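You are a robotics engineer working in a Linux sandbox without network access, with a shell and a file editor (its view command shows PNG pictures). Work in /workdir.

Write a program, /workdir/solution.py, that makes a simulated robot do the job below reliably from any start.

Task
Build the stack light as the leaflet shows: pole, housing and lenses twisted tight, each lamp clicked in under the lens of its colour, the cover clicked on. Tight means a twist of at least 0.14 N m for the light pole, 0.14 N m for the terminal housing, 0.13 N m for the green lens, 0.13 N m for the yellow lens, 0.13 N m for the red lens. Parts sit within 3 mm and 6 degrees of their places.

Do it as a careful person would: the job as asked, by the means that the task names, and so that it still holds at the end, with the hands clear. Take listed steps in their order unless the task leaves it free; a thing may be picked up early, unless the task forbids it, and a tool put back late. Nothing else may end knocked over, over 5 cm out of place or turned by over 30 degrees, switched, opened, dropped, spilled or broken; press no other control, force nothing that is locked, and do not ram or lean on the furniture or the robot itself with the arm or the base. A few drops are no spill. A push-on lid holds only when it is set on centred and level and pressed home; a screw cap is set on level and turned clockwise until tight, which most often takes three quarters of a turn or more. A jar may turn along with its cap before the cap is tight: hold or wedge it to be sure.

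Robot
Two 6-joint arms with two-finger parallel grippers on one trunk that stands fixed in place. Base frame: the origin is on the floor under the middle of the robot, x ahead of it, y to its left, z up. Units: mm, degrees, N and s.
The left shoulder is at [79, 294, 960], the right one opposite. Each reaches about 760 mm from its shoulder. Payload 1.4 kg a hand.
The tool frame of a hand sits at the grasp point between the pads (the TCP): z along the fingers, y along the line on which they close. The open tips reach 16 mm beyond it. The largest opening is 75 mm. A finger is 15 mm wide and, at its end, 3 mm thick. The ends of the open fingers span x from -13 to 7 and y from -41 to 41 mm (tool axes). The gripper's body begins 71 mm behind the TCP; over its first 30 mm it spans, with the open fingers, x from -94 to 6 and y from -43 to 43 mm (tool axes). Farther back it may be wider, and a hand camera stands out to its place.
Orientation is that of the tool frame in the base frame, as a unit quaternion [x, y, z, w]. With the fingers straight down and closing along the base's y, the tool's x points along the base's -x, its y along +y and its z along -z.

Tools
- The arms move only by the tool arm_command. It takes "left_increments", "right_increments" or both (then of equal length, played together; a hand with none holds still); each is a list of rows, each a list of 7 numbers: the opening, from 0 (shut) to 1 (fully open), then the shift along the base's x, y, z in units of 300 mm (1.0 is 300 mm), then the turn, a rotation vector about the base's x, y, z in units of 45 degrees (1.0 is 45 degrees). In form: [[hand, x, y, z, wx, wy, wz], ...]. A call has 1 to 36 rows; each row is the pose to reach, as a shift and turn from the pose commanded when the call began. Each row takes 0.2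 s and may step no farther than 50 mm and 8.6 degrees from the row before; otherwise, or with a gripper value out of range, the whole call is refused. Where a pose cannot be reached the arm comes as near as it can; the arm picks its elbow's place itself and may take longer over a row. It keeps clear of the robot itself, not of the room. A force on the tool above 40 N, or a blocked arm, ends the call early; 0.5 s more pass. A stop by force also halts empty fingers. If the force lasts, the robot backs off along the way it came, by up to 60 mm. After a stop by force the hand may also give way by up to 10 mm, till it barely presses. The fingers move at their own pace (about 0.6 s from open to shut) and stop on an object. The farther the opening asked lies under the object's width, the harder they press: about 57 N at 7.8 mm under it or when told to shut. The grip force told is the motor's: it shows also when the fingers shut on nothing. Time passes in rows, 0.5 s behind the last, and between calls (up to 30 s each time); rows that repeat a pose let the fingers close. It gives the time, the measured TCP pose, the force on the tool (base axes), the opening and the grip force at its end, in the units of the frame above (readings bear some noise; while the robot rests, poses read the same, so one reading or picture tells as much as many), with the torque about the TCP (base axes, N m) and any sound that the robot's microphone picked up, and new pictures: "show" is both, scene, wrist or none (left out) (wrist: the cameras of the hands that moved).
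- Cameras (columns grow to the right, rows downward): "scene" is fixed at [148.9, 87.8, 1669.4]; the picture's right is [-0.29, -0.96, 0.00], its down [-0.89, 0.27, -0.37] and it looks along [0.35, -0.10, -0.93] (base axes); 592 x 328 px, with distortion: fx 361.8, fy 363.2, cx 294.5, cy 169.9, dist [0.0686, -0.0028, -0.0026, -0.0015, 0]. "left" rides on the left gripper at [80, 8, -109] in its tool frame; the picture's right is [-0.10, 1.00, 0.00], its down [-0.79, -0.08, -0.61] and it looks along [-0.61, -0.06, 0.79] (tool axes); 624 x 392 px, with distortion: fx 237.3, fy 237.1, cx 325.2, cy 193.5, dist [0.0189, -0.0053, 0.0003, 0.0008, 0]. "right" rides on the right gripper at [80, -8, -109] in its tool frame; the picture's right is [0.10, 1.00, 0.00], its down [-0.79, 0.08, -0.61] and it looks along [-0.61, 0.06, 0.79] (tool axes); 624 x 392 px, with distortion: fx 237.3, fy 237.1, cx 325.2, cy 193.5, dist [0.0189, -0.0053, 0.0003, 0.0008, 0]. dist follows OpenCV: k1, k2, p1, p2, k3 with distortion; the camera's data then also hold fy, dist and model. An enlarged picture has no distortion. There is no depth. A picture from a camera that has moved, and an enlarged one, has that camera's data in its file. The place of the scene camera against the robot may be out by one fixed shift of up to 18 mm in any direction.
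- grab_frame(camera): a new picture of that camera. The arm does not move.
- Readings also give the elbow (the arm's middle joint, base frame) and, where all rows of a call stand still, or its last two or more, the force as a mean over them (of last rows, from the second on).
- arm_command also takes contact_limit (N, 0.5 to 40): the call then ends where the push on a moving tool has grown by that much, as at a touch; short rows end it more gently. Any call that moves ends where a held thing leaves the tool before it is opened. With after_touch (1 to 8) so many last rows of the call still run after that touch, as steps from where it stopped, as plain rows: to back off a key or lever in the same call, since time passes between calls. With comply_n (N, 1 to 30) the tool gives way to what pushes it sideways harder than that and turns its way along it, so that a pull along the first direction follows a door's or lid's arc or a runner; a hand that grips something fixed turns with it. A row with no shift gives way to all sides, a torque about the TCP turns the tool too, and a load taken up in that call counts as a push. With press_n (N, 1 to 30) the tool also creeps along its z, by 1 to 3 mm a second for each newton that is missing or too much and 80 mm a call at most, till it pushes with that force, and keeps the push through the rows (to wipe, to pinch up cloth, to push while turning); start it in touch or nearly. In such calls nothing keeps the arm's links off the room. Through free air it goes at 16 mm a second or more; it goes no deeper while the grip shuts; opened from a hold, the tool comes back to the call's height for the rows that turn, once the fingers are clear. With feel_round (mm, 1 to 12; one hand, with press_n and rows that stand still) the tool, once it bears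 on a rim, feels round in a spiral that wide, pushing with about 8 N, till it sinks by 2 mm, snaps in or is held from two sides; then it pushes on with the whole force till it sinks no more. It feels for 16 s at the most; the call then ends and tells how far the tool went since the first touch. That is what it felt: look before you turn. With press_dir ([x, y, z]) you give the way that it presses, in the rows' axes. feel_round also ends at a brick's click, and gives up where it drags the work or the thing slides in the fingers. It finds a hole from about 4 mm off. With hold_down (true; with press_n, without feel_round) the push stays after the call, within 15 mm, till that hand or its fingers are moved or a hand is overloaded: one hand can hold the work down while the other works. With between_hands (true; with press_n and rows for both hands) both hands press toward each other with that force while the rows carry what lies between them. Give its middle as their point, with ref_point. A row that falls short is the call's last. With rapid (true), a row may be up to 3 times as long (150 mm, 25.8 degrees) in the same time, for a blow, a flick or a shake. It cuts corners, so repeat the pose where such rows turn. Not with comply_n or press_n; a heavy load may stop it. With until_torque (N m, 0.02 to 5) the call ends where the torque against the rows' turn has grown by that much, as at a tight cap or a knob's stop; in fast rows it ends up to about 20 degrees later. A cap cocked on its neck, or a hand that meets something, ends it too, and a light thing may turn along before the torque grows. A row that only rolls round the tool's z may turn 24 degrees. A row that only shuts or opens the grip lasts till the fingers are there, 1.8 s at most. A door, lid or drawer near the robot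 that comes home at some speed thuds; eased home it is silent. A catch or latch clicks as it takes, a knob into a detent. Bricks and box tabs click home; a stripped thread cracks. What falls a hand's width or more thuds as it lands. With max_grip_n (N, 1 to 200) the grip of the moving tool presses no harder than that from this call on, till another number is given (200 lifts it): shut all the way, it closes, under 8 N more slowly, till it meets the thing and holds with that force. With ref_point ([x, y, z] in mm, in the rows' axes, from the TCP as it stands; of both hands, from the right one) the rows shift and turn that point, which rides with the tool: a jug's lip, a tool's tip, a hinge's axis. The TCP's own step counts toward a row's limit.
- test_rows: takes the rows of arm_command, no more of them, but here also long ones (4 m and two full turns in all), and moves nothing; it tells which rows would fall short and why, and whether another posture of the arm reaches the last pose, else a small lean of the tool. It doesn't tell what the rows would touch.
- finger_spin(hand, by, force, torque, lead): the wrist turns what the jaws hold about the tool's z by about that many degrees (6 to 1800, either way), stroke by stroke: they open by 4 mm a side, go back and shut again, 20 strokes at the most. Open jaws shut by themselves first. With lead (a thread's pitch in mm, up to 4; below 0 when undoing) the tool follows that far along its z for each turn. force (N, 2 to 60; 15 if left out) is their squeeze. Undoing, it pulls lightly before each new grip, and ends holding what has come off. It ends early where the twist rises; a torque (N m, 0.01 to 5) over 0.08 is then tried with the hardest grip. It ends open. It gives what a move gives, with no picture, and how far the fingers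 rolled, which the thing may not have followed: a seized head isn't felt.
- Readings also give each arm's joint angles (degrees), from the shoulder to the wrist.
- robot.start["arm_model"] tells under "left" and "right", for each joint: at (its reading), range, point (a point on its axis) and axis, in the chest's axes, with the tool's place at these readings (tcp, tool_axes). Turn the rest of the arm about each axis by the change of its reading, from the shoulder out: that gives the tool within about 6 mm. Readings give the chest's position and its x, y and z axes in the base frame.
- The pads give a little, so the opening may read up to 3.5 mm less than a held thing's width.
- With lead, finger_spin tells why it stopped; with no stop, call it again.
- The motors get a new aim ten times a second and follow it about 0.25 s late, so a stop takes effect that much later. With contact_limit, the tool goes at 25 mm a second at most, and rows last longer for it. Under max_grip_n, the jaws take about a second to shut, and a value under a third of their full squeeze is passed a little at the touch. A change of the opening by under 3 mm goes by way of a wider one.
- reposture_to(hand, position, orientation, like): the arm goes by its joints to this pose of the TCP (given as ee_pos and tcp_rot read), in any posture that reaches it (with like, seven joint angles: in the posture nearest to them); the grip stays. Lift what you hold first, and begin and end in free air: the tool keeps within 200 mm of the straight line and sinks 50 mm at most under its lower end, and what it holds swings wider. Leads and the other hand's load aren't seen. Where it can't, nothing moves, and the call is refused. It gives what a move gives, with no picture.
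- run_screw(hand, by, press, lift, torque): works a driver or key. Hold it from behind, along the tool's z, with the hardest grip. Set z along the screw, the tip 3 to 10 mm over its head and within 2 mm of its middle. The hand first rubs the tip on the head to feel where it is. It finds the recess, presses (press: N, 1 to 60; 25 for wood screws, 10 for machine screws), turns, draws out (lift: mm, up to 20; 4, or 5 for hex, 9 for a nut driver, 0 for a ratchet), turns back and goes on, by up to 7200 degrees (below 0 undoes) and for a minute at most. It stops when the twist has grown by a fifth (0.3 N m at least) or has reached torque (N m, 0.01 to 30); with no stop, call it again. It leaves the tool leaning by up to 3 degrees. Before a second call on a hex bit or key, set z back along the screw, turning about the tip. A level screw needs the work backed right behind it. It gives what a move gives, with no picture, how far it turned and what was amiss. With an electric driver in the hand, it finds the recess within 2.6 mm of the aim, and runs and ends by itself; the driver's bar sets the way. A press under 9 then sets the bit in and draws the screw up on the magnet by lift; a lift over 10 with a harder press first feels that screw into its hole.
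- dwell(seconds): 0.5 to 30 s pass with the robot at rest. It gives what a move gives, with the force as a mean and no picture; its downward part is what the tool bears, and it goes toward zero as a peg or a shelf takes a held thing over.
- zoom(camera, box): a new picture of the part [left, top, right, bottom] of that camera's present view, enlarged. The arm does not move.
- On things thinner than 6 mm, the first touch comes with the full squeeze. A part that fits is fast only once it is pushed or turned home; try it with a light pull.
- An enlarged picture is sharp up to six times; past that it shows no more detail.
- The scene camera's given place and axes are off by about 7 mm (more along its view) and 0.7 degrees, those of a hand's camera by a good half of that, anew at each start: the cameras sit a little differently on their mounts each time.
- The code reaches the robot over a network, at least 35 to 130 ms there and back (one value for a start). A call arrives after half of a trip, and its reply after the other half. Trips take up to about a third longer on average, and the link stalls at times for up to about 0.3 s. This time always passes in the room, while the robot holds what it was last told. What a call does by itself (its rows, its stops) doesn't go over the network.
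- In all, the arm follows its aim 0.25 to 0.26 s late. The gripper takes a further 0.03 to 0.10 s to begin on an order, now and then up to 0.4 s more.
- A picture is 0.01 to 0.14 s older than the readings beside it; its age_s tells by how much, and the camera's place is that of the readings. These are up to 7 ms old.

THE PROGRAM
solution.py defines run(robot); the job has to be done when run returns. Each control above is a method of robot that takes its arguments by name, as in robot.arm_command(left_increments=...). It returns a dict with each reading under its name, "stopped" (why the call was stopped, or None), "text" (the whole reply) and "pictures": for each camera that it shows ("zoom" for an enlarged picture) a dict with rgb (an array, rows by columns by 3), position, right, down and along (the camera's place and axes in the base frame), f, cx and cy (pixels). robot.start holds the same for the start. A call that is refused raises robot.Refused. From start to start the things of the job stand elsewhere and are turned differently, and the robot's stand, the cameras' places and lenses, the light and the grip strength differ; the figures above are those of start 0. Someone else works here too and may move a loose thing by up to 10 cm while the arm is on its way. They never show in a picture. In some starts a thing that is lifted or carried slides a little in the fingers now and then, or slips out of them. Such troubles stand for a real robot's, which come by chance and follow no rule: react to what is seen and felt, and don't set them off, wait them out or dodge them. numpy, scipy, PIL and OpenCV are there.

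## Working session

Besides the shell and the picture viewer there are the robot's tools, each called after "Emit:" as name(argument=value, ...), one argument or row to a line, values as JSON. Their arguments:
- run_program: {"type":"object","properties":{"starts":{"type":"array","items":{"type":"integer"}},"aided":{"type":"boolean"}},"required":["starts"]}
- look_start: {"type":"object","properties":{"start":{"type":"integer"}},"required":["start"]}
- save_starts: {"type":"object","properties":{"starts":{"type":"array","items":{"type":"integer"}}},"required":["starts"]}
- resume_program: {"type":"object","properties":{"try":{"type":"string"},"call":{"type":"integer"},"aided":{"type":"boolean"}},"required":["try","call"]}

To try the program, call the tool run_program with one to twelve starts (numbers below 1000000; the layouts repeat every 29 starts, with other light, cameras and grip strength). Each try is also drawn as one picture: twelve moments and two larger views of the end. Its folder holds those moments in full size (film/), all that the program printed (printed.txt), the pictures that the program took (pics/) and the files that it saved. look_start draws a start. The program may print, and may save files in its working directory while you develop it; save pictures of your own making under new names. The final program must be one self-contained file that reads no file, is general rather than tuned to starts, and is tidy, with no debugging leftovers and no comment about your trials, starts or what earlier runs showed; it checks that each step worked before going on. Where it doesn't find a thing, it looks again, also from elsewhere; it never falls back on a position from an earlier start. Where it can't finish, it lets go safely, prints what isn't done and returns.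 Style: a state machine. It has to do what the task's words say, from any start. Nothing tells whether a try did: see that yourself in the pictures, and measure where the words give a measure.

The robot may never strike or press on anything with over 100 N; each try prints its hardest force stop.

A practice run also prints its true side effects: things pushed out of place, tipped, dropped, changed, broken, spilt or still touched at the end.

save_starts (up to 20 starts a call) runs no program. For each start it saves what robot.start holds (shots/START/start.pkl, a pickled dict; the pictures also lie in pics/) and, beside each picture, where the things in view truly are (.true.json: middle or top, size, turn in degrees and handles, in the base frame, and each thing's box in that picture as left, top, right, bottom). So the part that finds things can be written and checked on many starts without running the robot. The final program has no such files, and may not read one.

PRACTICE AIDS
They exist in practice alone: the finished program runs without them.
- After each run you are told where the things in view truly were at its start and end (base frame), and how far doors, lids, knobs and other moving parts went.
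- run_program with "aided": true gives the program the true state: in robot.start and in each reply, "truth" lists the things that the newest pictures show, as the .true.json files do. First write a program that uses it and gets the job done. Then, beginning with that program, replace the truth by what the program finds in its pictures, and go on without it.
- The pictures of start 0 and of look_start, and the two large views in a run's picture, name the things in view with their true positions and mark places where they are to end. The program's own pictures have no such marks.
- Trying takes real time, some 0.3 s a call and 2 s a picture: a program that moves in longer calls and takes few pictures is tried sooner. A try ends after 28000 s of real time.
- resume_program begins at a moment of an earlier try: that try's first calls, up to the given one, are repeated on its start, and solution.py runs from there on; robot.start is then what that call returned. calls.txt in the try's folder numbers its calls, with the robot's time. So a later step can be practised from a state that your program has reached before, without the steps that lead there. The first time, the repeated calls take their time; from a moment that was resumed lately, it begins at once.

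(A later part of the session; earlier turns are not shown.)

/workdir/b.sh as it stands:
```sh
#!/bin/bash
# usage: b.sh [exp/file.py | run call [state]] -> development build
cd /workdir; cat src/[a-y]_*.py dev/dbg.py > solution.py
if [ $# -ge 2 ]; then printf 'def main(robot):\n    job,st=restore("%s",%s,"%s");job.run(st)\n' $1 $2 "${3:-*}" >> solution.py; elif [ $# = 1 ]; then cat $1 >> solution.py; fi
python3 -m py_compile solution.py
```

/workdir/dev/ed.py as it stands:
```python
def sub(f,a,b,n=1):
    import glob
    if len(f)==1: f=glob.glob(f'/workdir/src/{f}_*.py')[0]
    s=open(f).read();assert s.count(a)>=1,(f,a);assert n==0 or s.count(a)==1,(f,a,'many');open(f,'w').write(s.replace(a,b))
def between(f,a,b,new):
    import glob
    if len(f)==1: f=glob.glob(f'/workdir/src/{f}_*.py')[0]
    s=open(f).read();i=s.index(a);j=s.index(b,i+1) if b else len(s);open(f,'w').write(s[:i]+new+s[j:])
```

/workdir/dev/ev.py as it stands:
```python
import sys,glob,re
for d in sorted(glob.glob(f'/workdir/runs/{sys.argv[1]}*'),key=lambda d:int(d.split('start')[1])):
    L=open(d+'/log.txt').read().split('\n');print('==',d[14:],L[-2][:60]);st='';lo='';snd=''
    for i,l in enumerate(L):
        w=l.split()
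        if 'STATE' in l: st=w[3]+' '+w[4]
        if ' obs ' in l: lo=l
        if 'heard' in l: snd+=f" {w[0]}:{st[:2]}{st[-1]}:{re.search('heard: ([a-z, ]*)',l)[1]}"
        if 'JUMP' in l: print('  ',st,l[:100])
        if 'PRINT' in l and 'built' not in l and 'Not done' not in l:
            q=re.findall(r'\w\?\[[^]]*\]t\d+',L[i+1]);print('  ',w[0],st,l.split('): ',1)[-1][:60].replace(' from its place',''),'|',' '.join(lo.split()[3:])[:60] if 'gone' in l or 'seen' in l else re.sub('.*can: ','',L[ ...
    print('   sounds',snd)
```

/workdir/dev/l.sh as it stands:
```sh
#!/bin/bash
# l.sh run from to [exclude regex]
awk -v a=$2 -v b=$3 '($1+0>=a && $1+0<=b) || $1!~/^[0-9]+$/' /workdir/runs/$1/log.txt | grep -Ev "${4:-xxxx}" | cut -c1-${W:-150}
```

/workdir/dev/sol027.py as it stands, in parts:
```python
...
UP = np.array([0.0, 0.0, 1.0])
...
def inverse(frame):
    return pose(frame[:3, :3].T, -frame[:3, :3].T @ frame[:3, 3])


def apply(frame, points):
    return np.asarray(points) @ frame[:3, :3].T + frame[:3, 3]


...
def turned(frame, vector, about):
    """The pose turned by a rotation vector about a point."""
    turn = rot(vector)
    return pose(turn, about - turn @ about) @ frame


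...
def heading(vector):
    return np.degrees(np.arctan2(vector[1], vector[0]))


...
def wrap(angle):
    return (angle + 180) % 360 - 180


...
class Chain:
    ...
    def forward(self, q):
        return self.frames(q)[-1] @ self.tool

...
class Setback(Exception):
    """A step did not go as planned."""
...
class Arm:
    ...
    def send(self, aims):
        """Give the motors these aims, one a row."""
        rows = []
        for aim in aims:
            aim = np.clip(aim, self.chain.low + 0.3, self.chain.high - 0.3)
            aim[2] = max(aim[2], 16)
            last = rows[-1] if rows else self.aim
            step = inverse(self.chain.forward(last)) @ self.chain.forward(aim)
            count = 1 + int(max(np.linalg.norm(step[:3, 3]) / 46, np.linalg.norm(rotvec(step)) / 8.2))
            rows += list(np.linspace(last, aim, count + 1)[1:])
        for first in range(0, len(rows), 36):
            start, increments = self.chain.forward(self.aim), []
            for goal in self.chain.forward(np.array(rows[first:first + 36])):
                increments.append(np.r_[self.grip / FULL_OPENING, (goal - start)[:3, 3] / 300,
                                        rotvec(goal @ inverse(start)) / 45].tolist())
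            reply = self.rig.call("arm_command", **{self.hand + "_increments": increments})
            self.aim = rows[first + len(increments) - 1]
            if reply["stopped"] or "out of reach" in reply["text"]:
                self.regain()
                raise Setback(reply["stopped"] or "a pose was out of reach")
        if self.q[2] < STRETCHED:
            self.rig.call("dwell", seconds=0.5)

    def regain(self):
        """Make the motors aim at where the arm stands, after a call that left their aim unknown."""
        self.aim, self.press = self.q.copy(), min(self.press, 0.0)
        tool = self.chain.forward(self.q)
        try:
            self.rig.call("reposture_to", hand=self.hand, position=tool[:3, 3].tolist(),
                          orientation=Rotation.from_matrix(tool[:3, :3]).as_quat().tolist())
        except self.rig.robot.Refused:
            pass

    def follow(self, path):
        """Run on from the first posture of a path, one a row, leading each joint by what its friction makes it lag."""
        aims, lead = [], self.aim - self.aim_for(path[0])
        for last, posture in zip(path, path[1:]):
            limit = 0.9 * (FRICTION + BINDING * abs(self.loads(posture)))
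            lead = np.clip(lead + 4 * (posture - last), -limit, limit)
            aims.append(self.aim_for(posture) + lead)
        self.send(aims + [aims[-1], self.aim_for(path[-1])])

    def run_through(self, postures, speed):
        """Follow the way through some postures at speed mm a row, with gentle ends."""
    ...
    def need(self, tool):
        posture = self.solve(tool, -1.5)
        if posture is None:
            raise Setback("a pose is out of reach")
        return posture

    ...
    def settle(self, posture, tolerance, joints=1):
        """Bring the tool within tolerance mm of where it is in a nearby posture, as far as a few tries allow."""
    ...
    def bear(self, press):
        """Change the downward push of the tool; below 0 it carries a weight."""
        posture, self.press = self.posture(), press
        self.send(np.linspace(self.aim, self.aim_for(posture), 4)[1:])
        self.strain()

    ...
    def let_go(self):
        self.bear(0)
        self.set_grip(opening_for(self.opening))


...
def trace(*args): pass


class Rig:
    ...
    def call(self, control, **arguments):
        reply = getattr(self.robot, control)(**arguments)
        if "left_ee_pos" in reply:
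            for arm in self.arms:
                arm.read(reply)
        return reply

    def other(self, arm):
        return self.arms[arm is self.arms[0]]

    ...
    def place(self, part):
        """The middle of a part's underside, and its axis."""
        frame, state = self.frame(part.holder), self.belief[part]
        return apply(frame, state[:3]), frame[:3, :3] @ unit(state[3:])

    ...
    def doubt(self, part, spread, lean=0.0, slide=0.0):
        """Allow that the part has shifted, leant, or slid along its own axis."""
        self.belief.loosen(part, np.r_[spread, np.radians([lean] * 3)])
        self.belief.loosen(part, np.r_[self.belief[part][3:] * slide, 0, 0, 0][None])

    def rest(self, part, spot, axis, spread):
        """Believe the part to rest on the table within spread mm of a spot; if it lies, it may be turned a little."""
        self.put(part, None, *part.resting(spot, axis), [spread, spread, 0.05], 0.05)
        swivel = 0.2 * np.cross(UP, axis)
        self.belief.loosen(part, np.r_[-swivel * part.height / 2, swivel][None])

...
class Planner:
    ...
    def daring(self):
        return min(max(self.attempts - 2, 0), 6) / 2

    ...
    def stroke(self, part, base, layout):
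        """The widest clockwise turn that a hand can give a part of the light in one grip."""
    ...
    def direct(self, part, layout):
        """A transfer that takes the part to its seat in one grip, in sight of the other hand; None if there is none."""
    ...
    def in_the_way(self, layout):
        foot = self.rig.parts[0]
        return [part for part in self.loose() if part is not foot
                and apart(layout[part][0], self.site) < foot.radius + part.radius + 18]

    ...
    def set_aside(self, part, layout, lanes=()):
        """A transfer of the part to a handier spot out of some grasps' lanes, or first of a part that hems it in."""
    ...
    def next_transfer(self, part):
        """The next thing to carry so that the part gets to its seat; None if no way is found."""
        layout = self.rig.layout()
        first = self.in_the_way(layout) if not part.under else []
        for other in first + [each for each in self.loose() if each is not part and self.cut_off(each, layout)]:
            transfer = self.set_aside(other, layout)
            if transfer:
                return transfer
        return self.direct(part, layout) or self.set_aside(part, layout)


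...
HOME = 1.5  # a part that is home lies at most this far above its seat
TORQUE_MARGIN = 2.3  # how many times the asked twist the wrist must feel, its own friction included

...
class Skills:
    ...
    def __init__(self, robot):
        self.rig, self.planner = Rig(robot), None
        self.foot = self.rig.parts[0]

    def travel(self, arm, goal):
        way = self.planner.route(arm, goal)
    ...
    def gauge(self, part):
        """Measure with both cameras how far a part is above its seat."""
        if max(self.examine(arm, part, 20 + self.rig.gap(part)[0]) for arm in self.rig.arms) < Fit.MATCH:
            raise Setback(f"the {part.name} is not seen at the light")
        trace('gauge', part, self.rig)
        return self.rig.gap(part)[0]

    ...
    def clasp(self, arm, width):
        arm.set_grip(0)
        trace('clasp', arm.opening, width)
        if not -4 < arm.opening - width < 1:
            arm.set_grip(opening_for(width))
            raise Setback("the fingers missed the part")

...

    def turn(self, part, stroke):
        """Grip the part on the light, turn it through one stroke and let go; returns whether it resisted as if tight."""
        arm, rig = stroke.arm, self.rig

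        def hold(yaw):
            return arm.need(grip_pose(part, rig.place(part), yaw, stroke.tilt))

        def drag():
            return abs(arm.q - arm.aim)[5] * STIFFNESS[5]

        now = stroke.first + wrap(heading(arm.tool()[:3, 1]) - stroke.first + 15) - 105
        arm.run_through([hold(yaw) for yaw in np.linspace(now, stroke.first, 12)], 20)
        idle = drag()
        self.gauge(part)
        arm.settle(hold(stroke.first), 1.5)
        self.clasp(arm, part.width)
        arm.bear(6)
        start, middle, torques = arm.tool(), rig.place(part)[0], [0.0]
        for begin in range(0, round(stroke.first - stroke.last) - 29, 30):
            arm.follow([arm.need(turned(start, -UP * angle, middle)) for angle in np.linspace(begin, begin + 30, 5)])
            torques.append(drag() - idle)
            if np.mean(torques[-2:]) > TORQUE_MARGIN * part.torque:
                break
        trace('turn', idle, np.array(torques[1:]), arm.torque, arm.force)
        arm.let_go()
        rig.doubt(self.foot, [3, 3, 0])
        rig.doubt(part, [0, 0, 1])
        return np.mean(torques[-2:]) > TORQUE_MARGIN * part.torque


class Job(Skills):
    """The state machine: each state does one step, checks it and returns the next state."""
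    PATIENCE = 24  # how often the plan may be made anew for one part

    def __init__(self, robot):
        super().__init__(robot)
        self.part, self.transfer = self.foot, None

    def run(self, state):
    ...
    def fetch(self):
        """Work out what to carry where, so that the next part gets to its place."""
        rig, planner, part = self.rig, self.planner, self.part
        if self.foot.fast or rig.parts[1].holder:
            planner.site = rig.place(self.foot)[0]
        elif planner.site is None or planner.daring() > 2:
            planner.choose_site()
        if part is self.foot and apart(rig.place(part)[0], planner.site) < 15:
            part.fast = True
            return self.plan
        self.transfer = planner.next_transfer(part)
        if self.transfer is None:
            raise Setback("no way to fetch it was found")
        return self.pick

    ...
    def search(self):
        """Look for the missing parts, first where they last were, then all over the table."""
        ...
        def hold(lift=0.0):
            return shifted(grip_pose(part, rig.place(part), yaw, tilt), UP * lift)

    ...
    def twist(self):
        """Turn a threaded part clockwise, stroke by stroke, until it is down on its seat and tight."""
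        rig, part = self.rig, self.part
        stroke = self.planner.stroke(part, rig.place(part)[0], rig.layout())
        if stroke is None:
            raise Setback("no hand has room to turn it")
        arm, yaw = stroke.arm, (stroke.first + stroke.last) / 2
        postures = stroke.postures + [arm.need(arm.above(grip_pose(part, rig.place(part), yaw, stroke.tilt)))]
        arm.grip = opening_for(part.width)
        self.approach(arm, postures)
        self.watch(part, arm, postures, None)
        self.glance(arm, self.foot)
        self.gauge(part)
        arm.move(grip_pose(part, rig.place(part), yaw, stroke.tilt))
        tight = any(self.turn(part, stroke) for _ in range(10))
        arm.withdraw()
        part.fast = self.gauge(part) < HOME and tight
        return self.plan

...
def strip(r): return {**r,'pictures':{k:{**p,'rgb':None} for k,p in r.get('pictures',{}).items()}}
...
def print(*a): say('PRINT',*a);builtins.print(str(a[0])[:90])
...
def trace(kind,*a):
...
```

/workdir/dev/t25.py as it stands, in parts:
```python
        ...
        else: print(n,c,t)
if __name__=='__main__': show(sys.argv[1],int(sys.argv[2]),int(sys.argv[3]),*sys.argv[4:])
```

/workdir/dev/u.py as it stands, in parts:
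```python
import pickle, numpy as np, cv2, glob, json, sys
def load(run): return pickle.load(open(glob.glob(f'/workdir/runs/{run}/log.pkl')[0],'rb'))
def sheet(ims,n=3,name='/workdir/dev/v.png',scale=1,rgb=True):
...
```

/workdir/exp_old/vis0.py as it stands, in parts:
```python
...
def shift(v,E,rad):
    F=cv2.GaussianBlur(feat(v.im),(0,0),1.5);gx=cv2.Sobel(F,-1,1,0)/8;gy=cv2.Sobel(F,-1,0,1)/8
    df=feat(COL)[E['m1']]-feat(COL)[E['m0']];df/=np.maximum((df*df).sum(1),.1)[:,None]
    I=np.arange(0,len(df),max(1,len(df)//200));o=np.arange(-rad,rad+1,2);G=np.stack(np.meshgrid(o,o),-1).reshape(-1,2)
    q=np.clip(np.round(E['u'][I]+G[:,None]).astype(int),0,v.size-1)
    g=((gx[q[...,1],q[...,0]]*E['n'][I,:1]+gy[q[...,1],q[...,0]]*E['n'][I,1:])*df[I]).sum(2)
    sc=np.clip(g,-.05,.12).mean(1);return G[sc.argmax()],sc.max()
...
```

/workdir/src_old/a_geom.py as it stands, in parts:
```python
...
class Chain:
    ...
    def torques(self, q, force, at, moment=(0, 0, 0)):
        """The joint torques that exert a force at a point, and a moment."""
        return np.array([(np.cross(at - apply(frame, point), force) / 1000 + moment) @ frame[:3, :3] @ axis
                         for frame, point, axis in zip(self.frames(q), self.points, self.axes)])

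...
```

```bash
cd /workdir/dev && W=170 ./l.sh 027_start108 233 253 "claim|plan|fetch|recover|trim|no hand|STATE twist" | awk '!/obs/ || c[$1]++<2' | head -40;  W=170 ./l.sh 027_start108 96 155 "obs|gauge|STATE" | head -30; python3 - <<'E'
from u import *
L=load('027_start108')
for n in range(231,250):
    c,k,r=L[n];t=[(t['centre'],t['yaw'],t['tilt']) for t in r.get('truth',[]) if t['name']=='light foot']
    if 'left_ee_pos' in r: print(n,r['left_ee_pos'],r['left_opening'],r['left_contact_force'],r['left_wrist_torque'],r['left_joint angles'][-1])
    else: print(n,t)
E
```

```text
233 538s clasp 23.8 25.0
241 554s turn 0.1 [0.11 0.08 0.02 0.03 0.12 0.13 0.  ] [-0.12  0.41  0.34] [ -0.6 -10.6  12.6]
246 570s obs left x2.4 F0.00 P0.00 H0.00
246 570s obs left x2.4 F0.00 P0.00 H0.00
247 570s obs right x4.9 F0.01 P0.03 H0.00 Y0.82
247 570s obs right x4.9 F0.00 P0.00 H0.00 Y0.82
247 570s PRINT twist (light pole): the light pole is not seen at the light
251 581s obs right x1.0 F0.00 P0.05 H0.10 g1.00 G0.79 y0.91 Y0.95 r0.98
251 581s obs right x1.0 F0.00 P0.05 H0.10 g1.00 G0.79 y0.91 Y0.95 r0.98
251 581s refit [0.   0.   0.11 0.15 0.22 0.   0.   0.05 0.07 0.12 1.   0.02 0.   0.   0.08 1.   1.   1.   0.   0.   0.07 0.   0.06 1.   0.  ]
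251 581s PRINT twist (light pole): the light has been moved
253 595s STATE finish P  F5 P5 H48 g5 G4 y5 Y4 r4 R6 C5
253 595s PRINT Not done: light pole, terminal housing, green lamp, green lens, yellow lamp, yellow lens, red lamp, red lens, top cover
253 595s real 652.38 cpu 52.63
96 231s refit [0.94 0.04 0.01 0.   0.01 0.   0.02 0.   0.   0.05 0.   0.01 0.03 0.03]
99 239s pickmiss [ 4.65  2.19 71.78]
101 242s pickmiss [ 2.01  0.74 52.54]
103 248s settle l [-0.07  0.49 -0.19 -0.42  0.08 -0.44] [ 1.67  0.61 -2.86] 2.0 [12.22  5.45  0.86] -0.0
104 252s settle l [-0.05  0.45 -0.28 -0.2   0.17 -0.4 ] [ 1.46  0.73 -2.29] 2.0 [12.21  5.44  0.85] -0.0
105 256s settle l [-0.08 -0.19 -0.49 -0.2   0.09 -0.32] [ 4.51 -0.63  4.4 ] 2.0 [12.21  5.5   0.87] -0.0
106 259s settle l [-0.04  0.18 -0.72  0.15  0.13 -0.13] [ 3.18 -0.49  1.93] 2.0 [12.22  5.48  0.86] -0.0
107 259s pickmiss [ 1.63 -1.58  1.59]
108 263s settle l [-0.1   0.08 -0.32  0.24  0.11 -0.6 ] [1.32 1.3  0.67] 2.0 [12.21  5.47  0.86] -0.0
109 263s pickmiss [3.38 5.18 0.98]
110 267s settle l [-0.25  0.14 -0.5   0.05  0.23 -0.6 ] [3.53 2.13 1.3 ] 2.0 [12.22  5.48  0.87] -0.0
111 271s settle l [-0.25  0.11  0.07 -0.18  0.16 -0.38] [ 1.19  2.74 -1.07] 2.0 [12.19  5.45  0.86] -0.0
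112 275s settle l [-0.15  0.06 -0.66 -0.06  0.16 -0.38] [4.51 0.34 2.89] 2.0 [12.23  5.49  0.87] -0.0
113 278s settle l [-0.1   0.18  0.94 -0.67  0.11 -0.18] [-2.64  2.68 -5.52] 2.0 [12.15  5.4   0.85] -0.0
114 280s clasp 23.8 25.0
118 287s inhand [ 7.83  0.24 30.71 -0.41 -0.01 -0.91]
124 301s settle l [-0.1   0.36 -0.02 -0.19  0.16 -0.48] [ 0.19  1.27 -1.36] 2.5 [5.24 4.49 0.83] -0.8
126 301s trim [ 0.    1.29  0.    0.12 -0.67  0.  ]
127 306s settle l [ 0.04  0.08 -0.03 -0.64  0.17 -0.  ] [2.63 0.33 0.35] 0.4 [5.26 4.5  0.84] -0.8
128 309s settle l [ 0.03  0.02 -0.06 -0.5   0.09 -0.01] [2.46 0.19 0.62] 0.4 [5.25 4.5  0.83] -0.8
129 313s settle l [-0.1   0.07 -0.06 -0.45  0.07 -0.11] [2.22 0.77 0.4 ] 0.4 [5.25 4.49 0.83] -0.8
130 317s settle l [-0.04  0.07 -0.1  -0.29 -0.1  -0.12] [ 1.77 -0.    0.41] 0.4 [5.25 4.49 0.82] -0.8
132 317s trim [0.   1.29 0.   0.12 0.09 0.  ]
133 320s entered [5.81 0.93]
150 348s settle l [-0.02  0.94 -0.99  0.75  0.41 -0.3 ] [ 1.07  1.4  -1.26] 1.5 [5.99 3.78 0.11] -0.0
151 352s settle l [-0.19  0.34 -0.48  0.25  0.32 -0.33] [ 1.17  1.92 -0.2 ] 1.5 [5.93 3.8  0.12] -0.0
152 356s settle l [-0.12  0.28 -0.25  0.01  0.24 -0.2 ] [ 0.85  1.35 -0.58] 1.5 [5.91 3.79 0.13] -0.0
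153 360s settle l [-0.11  0.53 -0.24 -0.01  0.14 -0.24] [ 0.09  0.91 -1.66] 1.5 [5.92 3.77 0.12] -0.0
154 361s clasp 23.8 25.0
231 [([327.0, 285.0, 754.0], -104.0, 0)]
232 [([327.0, 285.0, 754.0], -104.0, 0)]
233 [327.4, 283.5, 796.9] 23.8 [1.3, 0.2, -0.5] [0.01, 0.02, 0.01] 94.8
234 [326.3, 283.7, 796.0] 23.8 [-1.0, 0.3, 9.5] [-0.04, 0.01, -0.02] 94.8
235 [327.6, 287.4, 796.1] 23.8 [-0.7, 1.2, 10.7] [0.01, -0.17, 0.19] 67.1
236 [335.1, 293.7, 795.7] 23.8 [-0.3, 3.3, 10.6] [-0.26, -0.4, 0.25] 39.6
237 [352.1, 292.6, 795.4] 23.8 [2.6, 3.2, 7.6] [-0.36, 0.05, 0.08] 13.0
238 [366.7, 280.3, 795.4] 23.8 [5.1, 0.6, 7.1] [-0.31, 0.25, 0.14] -12.9
239 [372.3, 263.3, 796.2] 23.8 [5.2, -2.0, 8.5] [-0.23, 0.33, 0.19] -38.8
240 [367.8, 246.4, 797.7] 23.8 [1.9, -7.4, 12.4] [-0.19, 0.46, 0.28] -66.3
241 [354.3, 233.8, 799.3] 23.8 [-0.6, -10.6, 12.6] [-0.12, 0.41, 0.34] -96.6
242 [356.7, 230.2, 800.1] 23.8 [-1.9, -2.2, 5.1] [0.3, 0.37, 0.04] -96.8
243 [357.8, 228.7, 800.6] 53.8 [-0.8, 0.2, 0.0] [-0.01, 0.0, 0.0] -96.8
244 [327.7, 283.5, 795.2] 53.8 [3.3, -1.1, -1.8] [-0.04, 0.04, -0.02] 36.6
245 [327.8, 282.1, 795.1] 53.8 [1.6, 0.5, -0.8] [0.01, 0.0, 0.0] 94.8
246 [([364.0, 222.0, 754.0], 86.0, 0)]
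247 [([364.0, 222.0, 754.0], 86.0, 0)]
248 [332.5, 282.4, 862.3] 53.8 [0.6, -0.6, -0.3] [-0.01, 0.01, 0.0] 94.7
249 [329.8, 285.5, 864.9] 54.8 [-1.8, 0.1, -1.2] [0.02, -0.06, -0.01] -0.3
```

```bash
cd /workdir/dev && cat > t27.py <<'E'
from u import *
import re
np.set_printoptions(precision=2,suppress=True,linewidth=200)
def strokes(run):
    L=load(run);parts={};p=None
    for l in open(f'/workdir/runs/{run}/log.txt'):
        w=l.split()
        if len(w)>4 and w[2]=='STATE': p=w[4]
        if len(w)>4 and w[2]=='turn':
            n=int(w[0]);t=np.array(re.search(r'\[([^]]*)\]',l)[1].split(),float)+float(w[3]);h=list(L[n][1])[0].split('_')[0];ns=range(n-len(t)+1,n+1);r0=L[ns[0]-1][2]
            parts.setdefault(p,[]).append(dict(n=n,idle=float(w[3]),lag=t,tq=np.array([L[k][2][h+'_wrist_torque'][2] for k in ns]),off=np.array([np.linalg.norm(np.subtract(L[k][2][h+'_ee_pos'],r0[h+'_ee_pos'])[:2]) for k in ns])))
    return parts
if __name__=='__main__':
  for d in sorted(glob.glob('/workdir/runs/'+sys.argv[1]+'*')):
    run=d.split('/')[-1];P=strokes(run);fr=[s for v in P.values() for s in v[:-1]];lag=np.concatenate([s['lag'] for s in fr]);tq=np.concatenate([s['tq'] for s in fr]);off=np.concatenate([s['off'] for s in fr])
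    print(run[9:],'idle',np.percentile([s['idle'] for s in fr],[0,100]),'lag',np.percentile(lag,[2,50,98]),'tq',np.percentile(tq,[2,50,98]),f'off {off.max():.0f}','| tq',np.array([v[-1]['tq'].max() for v in P.values()]),'off',np.array([v[-1]['off'].max() for v in P.values()]).round())
E
python3 t27.py 02[67]
```

```text
11 idle [0.07 0.12] lag [0.14 0.17 0.23] tq [0.01 0.05 0.11] off 9 | tq [0.45 0.46 0.44 0.49 0.62] off [2. 4. 6. 6. 5.]
12 idle [0.02 0.1 ] lag [0.11 0.16 0.26] tq [0.   0.04 0.07] off 8 | tq [0.41 0.42 0.63 0.53 0.54] off [4. 3. 5. 6. 5.]
13 idle [0.02 0.08] lag [0.11 0.16 0.23] tq [0.   0.05 0.09] off 6 | tq [0.45 0.36 0.58 0.61 0.66] off [2. 3. 4. 5. 5.]
15 idle [0.02 0.08] lag [0.13 0.18 0.28] tq [0.   0.04 0.09] off 5 | tq [0.45 0.46 0.47 0.6  0.58] off [4. 2. 4. 5. 4.]
16 idle [0.02 0.09] lag [0.09 0.15 0.22] tq [0.   0.05 0.1 ] off 8 | tq [0.52 0.44 0.54 0.61 0.55] off [4. 3. 5. 6. 4.]
17 idle [0.06 0.12] lag [0.15 0.2  0.26] tq [0.01 0.05 0.09] off 5 | tq [0.55 0.47 0.49 0.5  0.61] off [4. 4. 4. 3. 6.]
19 idle [0.02 0.09] lag [0.12 0.17 0.23] tq [0.   0.06 0.1 ] off 9 | tq [0.48 0.45] off [5. 3.]
22 idle [0.07 0.13] lag [0.17 0.21 0.26] tq [0.01 0.06 0.1 ] off 11 | tq [0.42 0.41 0.52 0.51 0.66] off [3. 7. 5. 5. 6.]
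23 idle [0.02 0.09] lag [0.11 0.17 0.24] tq [0.02 0.05 0.09] off 7 | tq [0.51 0.52 0.61 0.56 0.55] off [3. 2. 6. 5. 7.]
24 idle [0.   0.05] lag [0.1  0.15 0.2 ] tq [0.   0.04 0.08] off 7 | tq [0.43 0.52 0.36 0.64 0.61] off [3. 5. 6. 5. 3.]
26 idle [0.03 0.06] lag [0.14 0.18 0.22] tq [0.   0.04 0.09] off 4 | tq [0.5  0.5  0.6  0.58 0.53] off [2. 2. 1. 4. 4.]
27 idle [0.01 0.05] lag [0.1  0.15 0.19] tq [0.   0.05 0.09] off 10 | tq [0.51 0.24 0.56 0.62 0.61] off [4. 5. 3. 3. 3.]
101 idle [0.   0.08] lag [0.13 0.17 0.23] tq [0.01 0.05 0.08] off 11 | tq [0.37 0.47 0.54 0.64 0.65] off [6. 5. 7. 9. 8.]
102 idle [0.05 0.1 ] lag [0.14 0.19 0.24] tq [0.02 0.05 0.08] off 7 | tq [0.45 0.45 0.6  0.57 0.58] off [3. 5. 5. 5. 4.]
103 idle [0.01 0.05] lag [0.13 0.17 0.25] tq [0.   0.05 0.1 ] off 8 | tq [0.47 0.45 0.53 0.54 0.65] off [4. 5. 7. 7. 8.]
104 idle [0.04 0.08] lag [0.16 0.22 0.26] tq [-0.01  0.05  0.09] off 4 | tq [0.47 0.41 0.57 0.57 0.59] off [1. 4. 2. 4. 4.]
105 idle [0.03 0.09] lag [0.12 0.16 0.24] tq [0.   0.05 0.09] off 9 | tq [0.44 0.43 0.54 0.55 0.64] off [ 6.  6.  9. 10.  7.]
106 idle [0.06 0.11] lag [0.1  0.15 0.19] tq [0.01 0.05 0.1 ] off 9 | tq [0.44 0.55 0.53 0.5  0.67] off [5. 3. 6. 7. 8.]
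107 idle [0.08 0.14] lag [0.1  0.18 0.25] tq [0.01 0.06 0.11] off 10 | tq [0.44 0.38 0.63 0.61 0.59] off [2. 4. 2. 4. 6.]
108 idle [0.11 0.16] lag [0.   0.02 0.1 ] tq [0.   0.03 0.08] off 2 | tq [0.34] off [57.]
109 idle [0.06 0.13] lag [0.16 0.22 0.29] tq [0.01 0.05 0.09] off 10 | tq [0.49 0.29 0.14 0.53 0.52] off [4. 3. 4. 4. 4.]
110 idle [0.03 0.09] lag [0.12 0.17 0.24] tq [0.01 0.05 0.09] off 8 | tq [0.47 0.43 0.54 0.47 0.59] off [5. 4. 8. 6. 8.]
19 idle [0.03 0.08] lag [0.14 0.18 0.22] tq [0.01 0.05 0.09] off 9 | tq [0.52 0.45 0.49 0.47 0.62] off [5. 5. 7. 4. 4.]
27 idle [0.01 0.07] lag [0.1  0.15 0.22] tq [0.   0.04 0.1 ] off 10 | tq [0.46 0.47 0.5  0.53 0.58] off [4. 5. 4. 4. 6.]
```

```bash
cd /workdir/dev && python3 - <<'E'
from t27 import *
for run,ps in (('027_start109','PHGY'),('026_start27','PH'),('026_start24','G'),('026_start13','H')):
    P=strokes(run);L=load(run)
    for p in ps:
        s=P[p][-1];n=s['n'];print(run,p,n,len(P[p]),s['idle'],s['lag'],s['tq'])
        print('   ',[(L[k][2]['left_joint angles'][-1],L[k][2]['left_wrist_torque'],L[k][2]['left_contact_force'][2]) for k in range(n-2,n+2)])
        print('   ',[l.split('] (')[1].strip() for l in open(f'/workdir/runs/{run}/log.txt') if ' gauge ' in l and n-16<int(l.split()[0])<n+8][-2:])
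E
```

```text
027_start109 P 177 6 0.08 [0.37 0.71] [0.24 0.49]
    [(94.4, [-0.02, 0.0, -0.05], 9.9), (67.0, [0.08, -0.09, 0.24], 9.5), (41.0, [0.24, 0.16, 0.49], 9.8), (41.0, [0.19, 0.02, 0.04], 0.4)]
    ['[297.0, 71.0, 790.0], 138.0, 0, [297.0, 71.0], -47.0)', '[299.0, 71.0, 790.0], 89.0, 0, [299.0, 71.0], -59.0)']
027_start109 H 332 6 0.08 [0.32 0.58] [0.21 0.29]
    [(94.1, [-0.04, 0.01, 0.03], 7.3), (66.4, [-0.09, -0.22, 0.21], 9.1), (39.8, [0.35, -0.02, 0.29], 9.6), (40.0, [0.3, -0.04, 0.05], 3.0)]
    ['[299.0, 71.0, 831.0], -103.0, 0, [299.0, 71.0], -60.0)', '[298.0, 67.0, 830.0], -160.0, 0, [298.0, 67.0], -79.0)']
027_start109 G 522 1 0.01 [0.24 0.29 0.34] [0.02 0.06 0.14]
    [(66.4, [0.04, 0.05, 0.02], 10.5), (38.5, [0.26, 0.36, 0.06], 9.4), (11.8, [-0.04, 0.04, 0.14], 8.9), (11.9, [-0.06, -0.03, 0.01], 1.2)]
    ['[297.0, 67.0, 872.0], -23.0, 0, [297.0, 67.0], -79.0)', '[297.0, 67.0, 871.0], -111.0, 0, [297.0, 67.0], -79.0)']
027_start109 Y 640 1 0.05 [0.22 0.22 0.35 0.82] [0.05 0.04 0.18 0.53]
    [(37.8, [-0.02, 0.09, 0.04], 9.8), (11.6, [0.12, 0.24, 0.18], 11.6), (-12.3, [-0.08, 0.01, 0.53], 10.5), (-12.1, [-0.03, 0.02, 0.08], 1.4)]
    ['[297.0, 67.0, 918.0], -89.0, 0, [297.0, 67.0], -79.0)', '[297.0, 68.0, 917.0], 157.0, 0, [297.0, 68.0], -101.0)']
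026_start27 P 219 6 0.01 [0.37 0.65] [0.18 0.51]
    [(92.3, [-0.02, -0.02, -0.04], 8.7), (65.1, [-0.03, 0.07, 0.18], 9.3), (39.2, [0.05, 0.16, 0.51], 8.6), (39.1, [0.16, 0.04, 0.01], 2.3)]
    ['[341.0, 380.0, 790.0], 67.0, 0, [341.0, 380.0], 16.0)', '[342.0, 377.0, 790.0], 11.0, 0, [342.0, 377.0], -5.0)']
026_start27 H 355 6 0.03 [0.26 0.5 ] [0.22 0.24]
    [(92.4, [0.01, -0.11, -0.02], 7.8), (64.6, [0.03, -0.22, 0.22], 9.4), (38.5, [0.12, 0.26, 0.24], 9.6), (38.6, [0.19, 0.25, 0.11], 3.3)]
    ['[342.0, 377.0, 831.0], 43.0, 0, [342.0, 377.0], -6.0)', '[346.0, 375.0, 830.0], -15.0, 0, [346.0, 375.0], -27.0)']
026_start24 G 488 1 0.04 [0.12 0.15 0.25 0.58] [0.04 0.04 0.18 0.36]
    [(39.1, [-0.17, 0.04, 0.04], 10.0), (13.2, [-0.18, 0.0, 0.18], 10.5), (-11.0, [0.08, 0.04, 0.36], 9.6), (-10.8, [0.03, 0.02, 0.04], 2.6)]
    ['[357.0, 252.0, 872.0], -34.0, 0, [357.0, 252.0], 25.0)', '[356.0, 249.0, 871.0], -148.0, 0, [356.0, 249.0], 1.0)']
026_start13 H 336 6 0.04 [0.4  0.56] [0.23 0.36]
    [(99.8, [-0.07, -0.01, -0.02], 9.7), (72.6, [0.13, -0.03, 0.23], 10.7), (45.5, [0.23, 0.04, 0.36], 8.1), (45.7, [0.14, -0.04, 0.07], -0.2)]
    ['[329.0, 103.0, 831.0], -15.0, 0, [329.0, 103.0], 76.0)', '[328.0, 103.0, 830.0], -71.0, 0, [328.0, 103.0], 54.0)']
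```

```bash
cd /workdir/dev && python3 - <<'E'
from ed import *
sub('c',"                self.regain()\n","                self.rig.regain(self)\n")
between('c','    def regain(self','    def follow(self','')
sub('e','''    def other(self, arm):''','''    def regain(self, stopped):
        """Make the motors of both arms aim at where they stand, after a stop of one has left their aims unknown."""
        for arm in self.arms:
            arm.aim, arm.press = arm.q.copy(), min(arm.press, 0.0)
        for arm in (self.other(stopped), stopped):
            tool = arm.chain.forward(arm.aim)
            with contextlib.suppress(self.robot.Refused):
                self.call("reposture_to", hand=arm.hand, position=tool[:3, 3].tolist(),
                          orientation=Rotation.from_matrix(tool[:3, :3]).as_quat().tolist())

    def other(self, arm):''')
sub('e','''    def rest(self, part, spot''','''    def drag(self, part, shift):
        """Believe a part on the table to have been dragged by about this shift."""
        self.belief[part][:2] += shift[:2]
        self.doubt(part, (1 - UP) * (3 + np.linalg.norm(shift) / 2))

    def rest(self, part, spot''')
between('h','''        def drag():''','''class Job''','''        now = stroke.first + wrap(heading(arm.tool()[:3, 1]) - stroke.first + 15) - 105
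        arm.run_through([hold(yaw) for yaw in np.linspace(now, stroke.first, 12)], 20)
        self.gauge(part)
        arm.settle(hold(stroke.first), 1.5)
        self.clasp(arm, part.width)
        arm.bear(press)
        start, middle = arm.tool(), rig.place(part)[0]
        for begin in range(0, round(stroke.first - stroke.last) - 29, 30):
            arm.follow([arm.need(turned(start, -UP * angle, middle)) for angle in np.linspace(begin, begin + 30, 5)])
            self.torques.append(-arm.torque @ arm.chain.forward(arm.q)[:3, 2])
            tight = self.torques[-1] - np.median(self.torques[:20]) > TORQUE_MARGIN * part.torque
            drift = apply(arm.tool() @ inverse(start), middle) - middle
            if tight or np.linalg.norm(drift[:2]) > 9:
                break
        trace('turn', 0.0, np.array(self.torques[-1 - begin // 30:]), drift, arm.force)
        arm.let_go()
        rig.drag(self.foot, drift)
        rig.doubt(part, [0, 0, 1])
        return tight


''')
sub('h','def turn(self, part, stroke):','def turn(self, part, stroke, press):')
sub('h','''        self.foot = self.rig.parts[0]
''','''        self.foot = self.rig.parts[0]
        self.torques = []  # felt while turning; the first ones, on the still loose pole, show the wrist's friction
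''')
sub('h','TORQUE_MARGIN = 2.3  # how many times the asked twist the wrist must feel, its own friction included','TORQUE_MARGIN = 2  # how many times the asked twist the wrist must feel beyond its own friction')
sub('h','tight = any(self.turn(part, stroke) for _ in range(10))','tight = any(self.turn(part, stroke, press) for press in [6] * 5 + [8, 10, 12, 12])')
sub('h','''            raise Setback("no hand has room to turn it")
''','''            return self.fetch
''')
sub('h','''        """Work out what to carry where, so that the next part gets to its place."""''','''        """Work out what to carry where, to bring the next part to its place or to make room there."""''')
sub('h','raise Setback("no way to fetch it was found")','raise Setback("no hand can get at it")')
sub('g','''        first = self.in_the_way(layout) if not part.under else []
''','''        first = self.in_the_way(layout) if not part.under or self.daring() > 2 else []
''')
sub('g','''        return self.direct(part, layout) or self.set_aside(part, layout)''','''        return None if part.holder else self.direct(part, layout) or self.set_aside(part, layout)''')
sub('g','< foot.radius + part.radius + 18]','< foot.radius + part.radius + (54 if self.daring() > 2 else 18)]')
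E
cd ..; ./b.sh; cd dev; python3 ev.py 027 | grep -v "no hand\|sounds" | cut -c1-130; grep -c snap ../runs/027*/log.txt | tr '\n' ' '; cat > t28.py <<'E'
import sys,glob,re,collections
for d in sorted(glob.glob('/workdir/runs/'+sys.argv[1]+'*')):
    c=collections.Counter();ent=[];miss=[];last=None
    for l in open(d+'/log.txt'):
        w=l.split()
        if 'STATE' in l: p=w[4]
        if 'entered' in l: c[p]+=1;ent.append(float(l.split('[')[1].strip(']\n').split()[1]))
        if 'pickmiss' in l: last=sum(float(x)**2 for x in l.split('[')[1].strip(']\n').split())**.5
        if 'clasp' in l and last: miss.append(last);last=None
    print(d[14:],{k:v for k,v in c.items() if v>1},max(ent),round(max(miss),1),end='; ')
E
python3 t28.py 02[67]
```

```text
== 027_start19 744 1474s real 1766.19 cpu 107.62
== 027_start27 834 1689s real 1899.7 cpu 109.44
   48 set_down F stopped in row 32 (left hand): the held thing left the tool; | 
== 027_start101 802 1618s real 1869.87 cpu 111.5
   659 pick R the red lens is gone | right x1.0 R0.00 R?[536.0, -212.0, 766.0]t0
   press C 799 1611s JUMP top cover 0.25 1.0 [-0.01  0.02  0.05 -0.   -0.   -0.  ]
== 027_start102 697 1372s real 1748.83 cpu 103.04
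   press y 471 944s JUMP yellow lamp 0.46 0.75 [ 0.16 -0.08  0.54  0.01  0.   -0.01]
== 027_start103 809 1654s real 1925.47 cpu 100.8
   set_on H 208 440s JUMP terminal housing 0.49 0.89 [-1.04  0.01  0.35  0.02 -0.   -0.01]
== 027_start104 657 1255s real 1572.61 cpu 97.98
   set_on Y 495 968s JUMP yellow lens 0.72 0.95 [ 0.85  0.01 -0.1  -0.03 -0.    0.01]
== 027_start105 779 1582s real 1865.76 cpu 110.65
   set_on r 633 1301s JUMP red lamp 0.64 0.84 [-0.53 -0.08  1.54 -0.01 -0.    0.01]
== 027_start106 718 1430s real 1738.36 cpu 105.23
== 027_start107 821 1663s real 1966.26 cpu 102.86
   218 pick H the terminal housing slipped out of the fingers | 
   set_down H 220 469s JUMP terminal housing 0.11 0.98 [ 8.77  0.69 21.65  0.   -0.06 -0.  ]
   pick G 432 900s JUMP green lens 0.8 0.94 [ 1.39  0.47 -0.   -0.   -0.    0.  ]
   press C 818 1653s JUMP top cover 0.26 1.0 [-0.04  0.02 -0.06  0.04 -0.18 -0.  ]
   press C 819 1653s JUMP top cover 0.46 0.98 [-0.26  0.03  0.56 -0.04  0.17  0.06]
== 027_start108 253 595s real 652.38 cpu 52.63
   pick F 39 96s JUMP light foot 0.21 0.91 [ 2.86  1.52  0.    0.   -0.   -0.  ]
   54 set_down F stopped in row 25 (right hand): the arm was blocked; the com | 
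   247 twist P the light pole is not seen at the light | right x4.9 F0.00 P0.00 H0.00 Y0.82
   251 twist P the light has been moved | 
== 027_start109 834 1753s real 2045.3 cpu 113.31
   356 pick g the green lamp is gone | left x4.6 g0.01 g?[687.0, 20.0, 757.0]t0
== 027_start110 769 1569s real 1860.58 cpu 96.07
../runs/027_start101/log.txt:4 ../runs/027_start102/log.txt:4 ../runs/027_start103/log.txt:4 ../runs/027_start104/log.txt:4 ../runs/027_start105/log.txt:4 ../runs/027_start106/log.txt:4 ../runs/027_start107/log.txt:4 ../runs/027_start108/log.txt:0 ../runs/027_start109/log.txt:4 ../runs/027_start110/log.txt:4 ../runs/027_start19/log.txt:4 ../runs/027_start27/log.txt:4 026_start11 {} 0.92 4.5; 026_start12 {} 1.64 2.8; 026_start13 {} 0.63 1.9; 026_start15 {} 0.74 1.9; 026_start16 {} 0.96 9.2; 026_start17 {} 0.93 2.3; 026_start19 {} 1.32 2.2; 026_start22 {} 0.98 3.4; 026_start23 {} 1.14 2.2; 026_start24 {} 0.83 2.3; 026_start26 {} 0.98 2.2; 026_start27 {} 1.33 3.8; 027_start101 {} 1.4 7.1; 027_start102 {} 0.87 2.2; 027_start103 {} 0.86 8.2; 027_start104 {} 1.05 2.4; 027_start105 {} 0.97 6.9; 027_start106 {} 0.96 2.2; 027_start107 {} 0.95 4.2; 027_start108 {} 0.93 6.3; 027_start109 {} 0.96 5.9; 027_start110 {} 1.0 2.4; 027_start19 {} 1.03 2.4; 027_start27 {} 1.23 7.7; 
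```

```bash
cd /workdir && ls && wc -l src/*.py && cat b.sh final.sh
```

```text
__pycache__
b.sh
dev
exp
exp_old
final.sh
pics
runs
shots
solution.py
src
src_old
start0
   163 src/a_geom.py
   316 src/b_vision.py
   291 src/c_arm.py
    98 src/d_fit.py
   368 src/e_rig.py
    56 src/f_space.py
   326 src/g_plan.py
   422 src/h_job.py
  2040 total
#!/bin/bash
# usage: b.sh [exp/file.py | run call [state]] -> development build
cd /workdir; cat src/[a-y]_*.py dev/dbg.py > solution.py
if [ $# -ge 2 ]; then printf 'def main(robot):\n    job,st=restore("%s",%s,"%s");job.run(st)\n' $1 $2 "${3:-*}" >> solution.py; elif [ $# = 1 ]; then cat $1 >> solution.py; fi
python3 -m py_compile solution.py
#!/bin/bash
cd /workdir; python3 - <<'P'
import glob,re
s=''.join(open(f).read() for f in sorted(glob.glob('src/[a-y]_*.py')))
s=s.replace('def trace(*args): pass\n\n\n','')
s=re.sub(r'(?m)^ *trace\(.*\n','',s)
assert 'trace' not in s
open('solution.py','w').write(s)
P
python3 -m py_compile solution.py; wc -l solution.py
```

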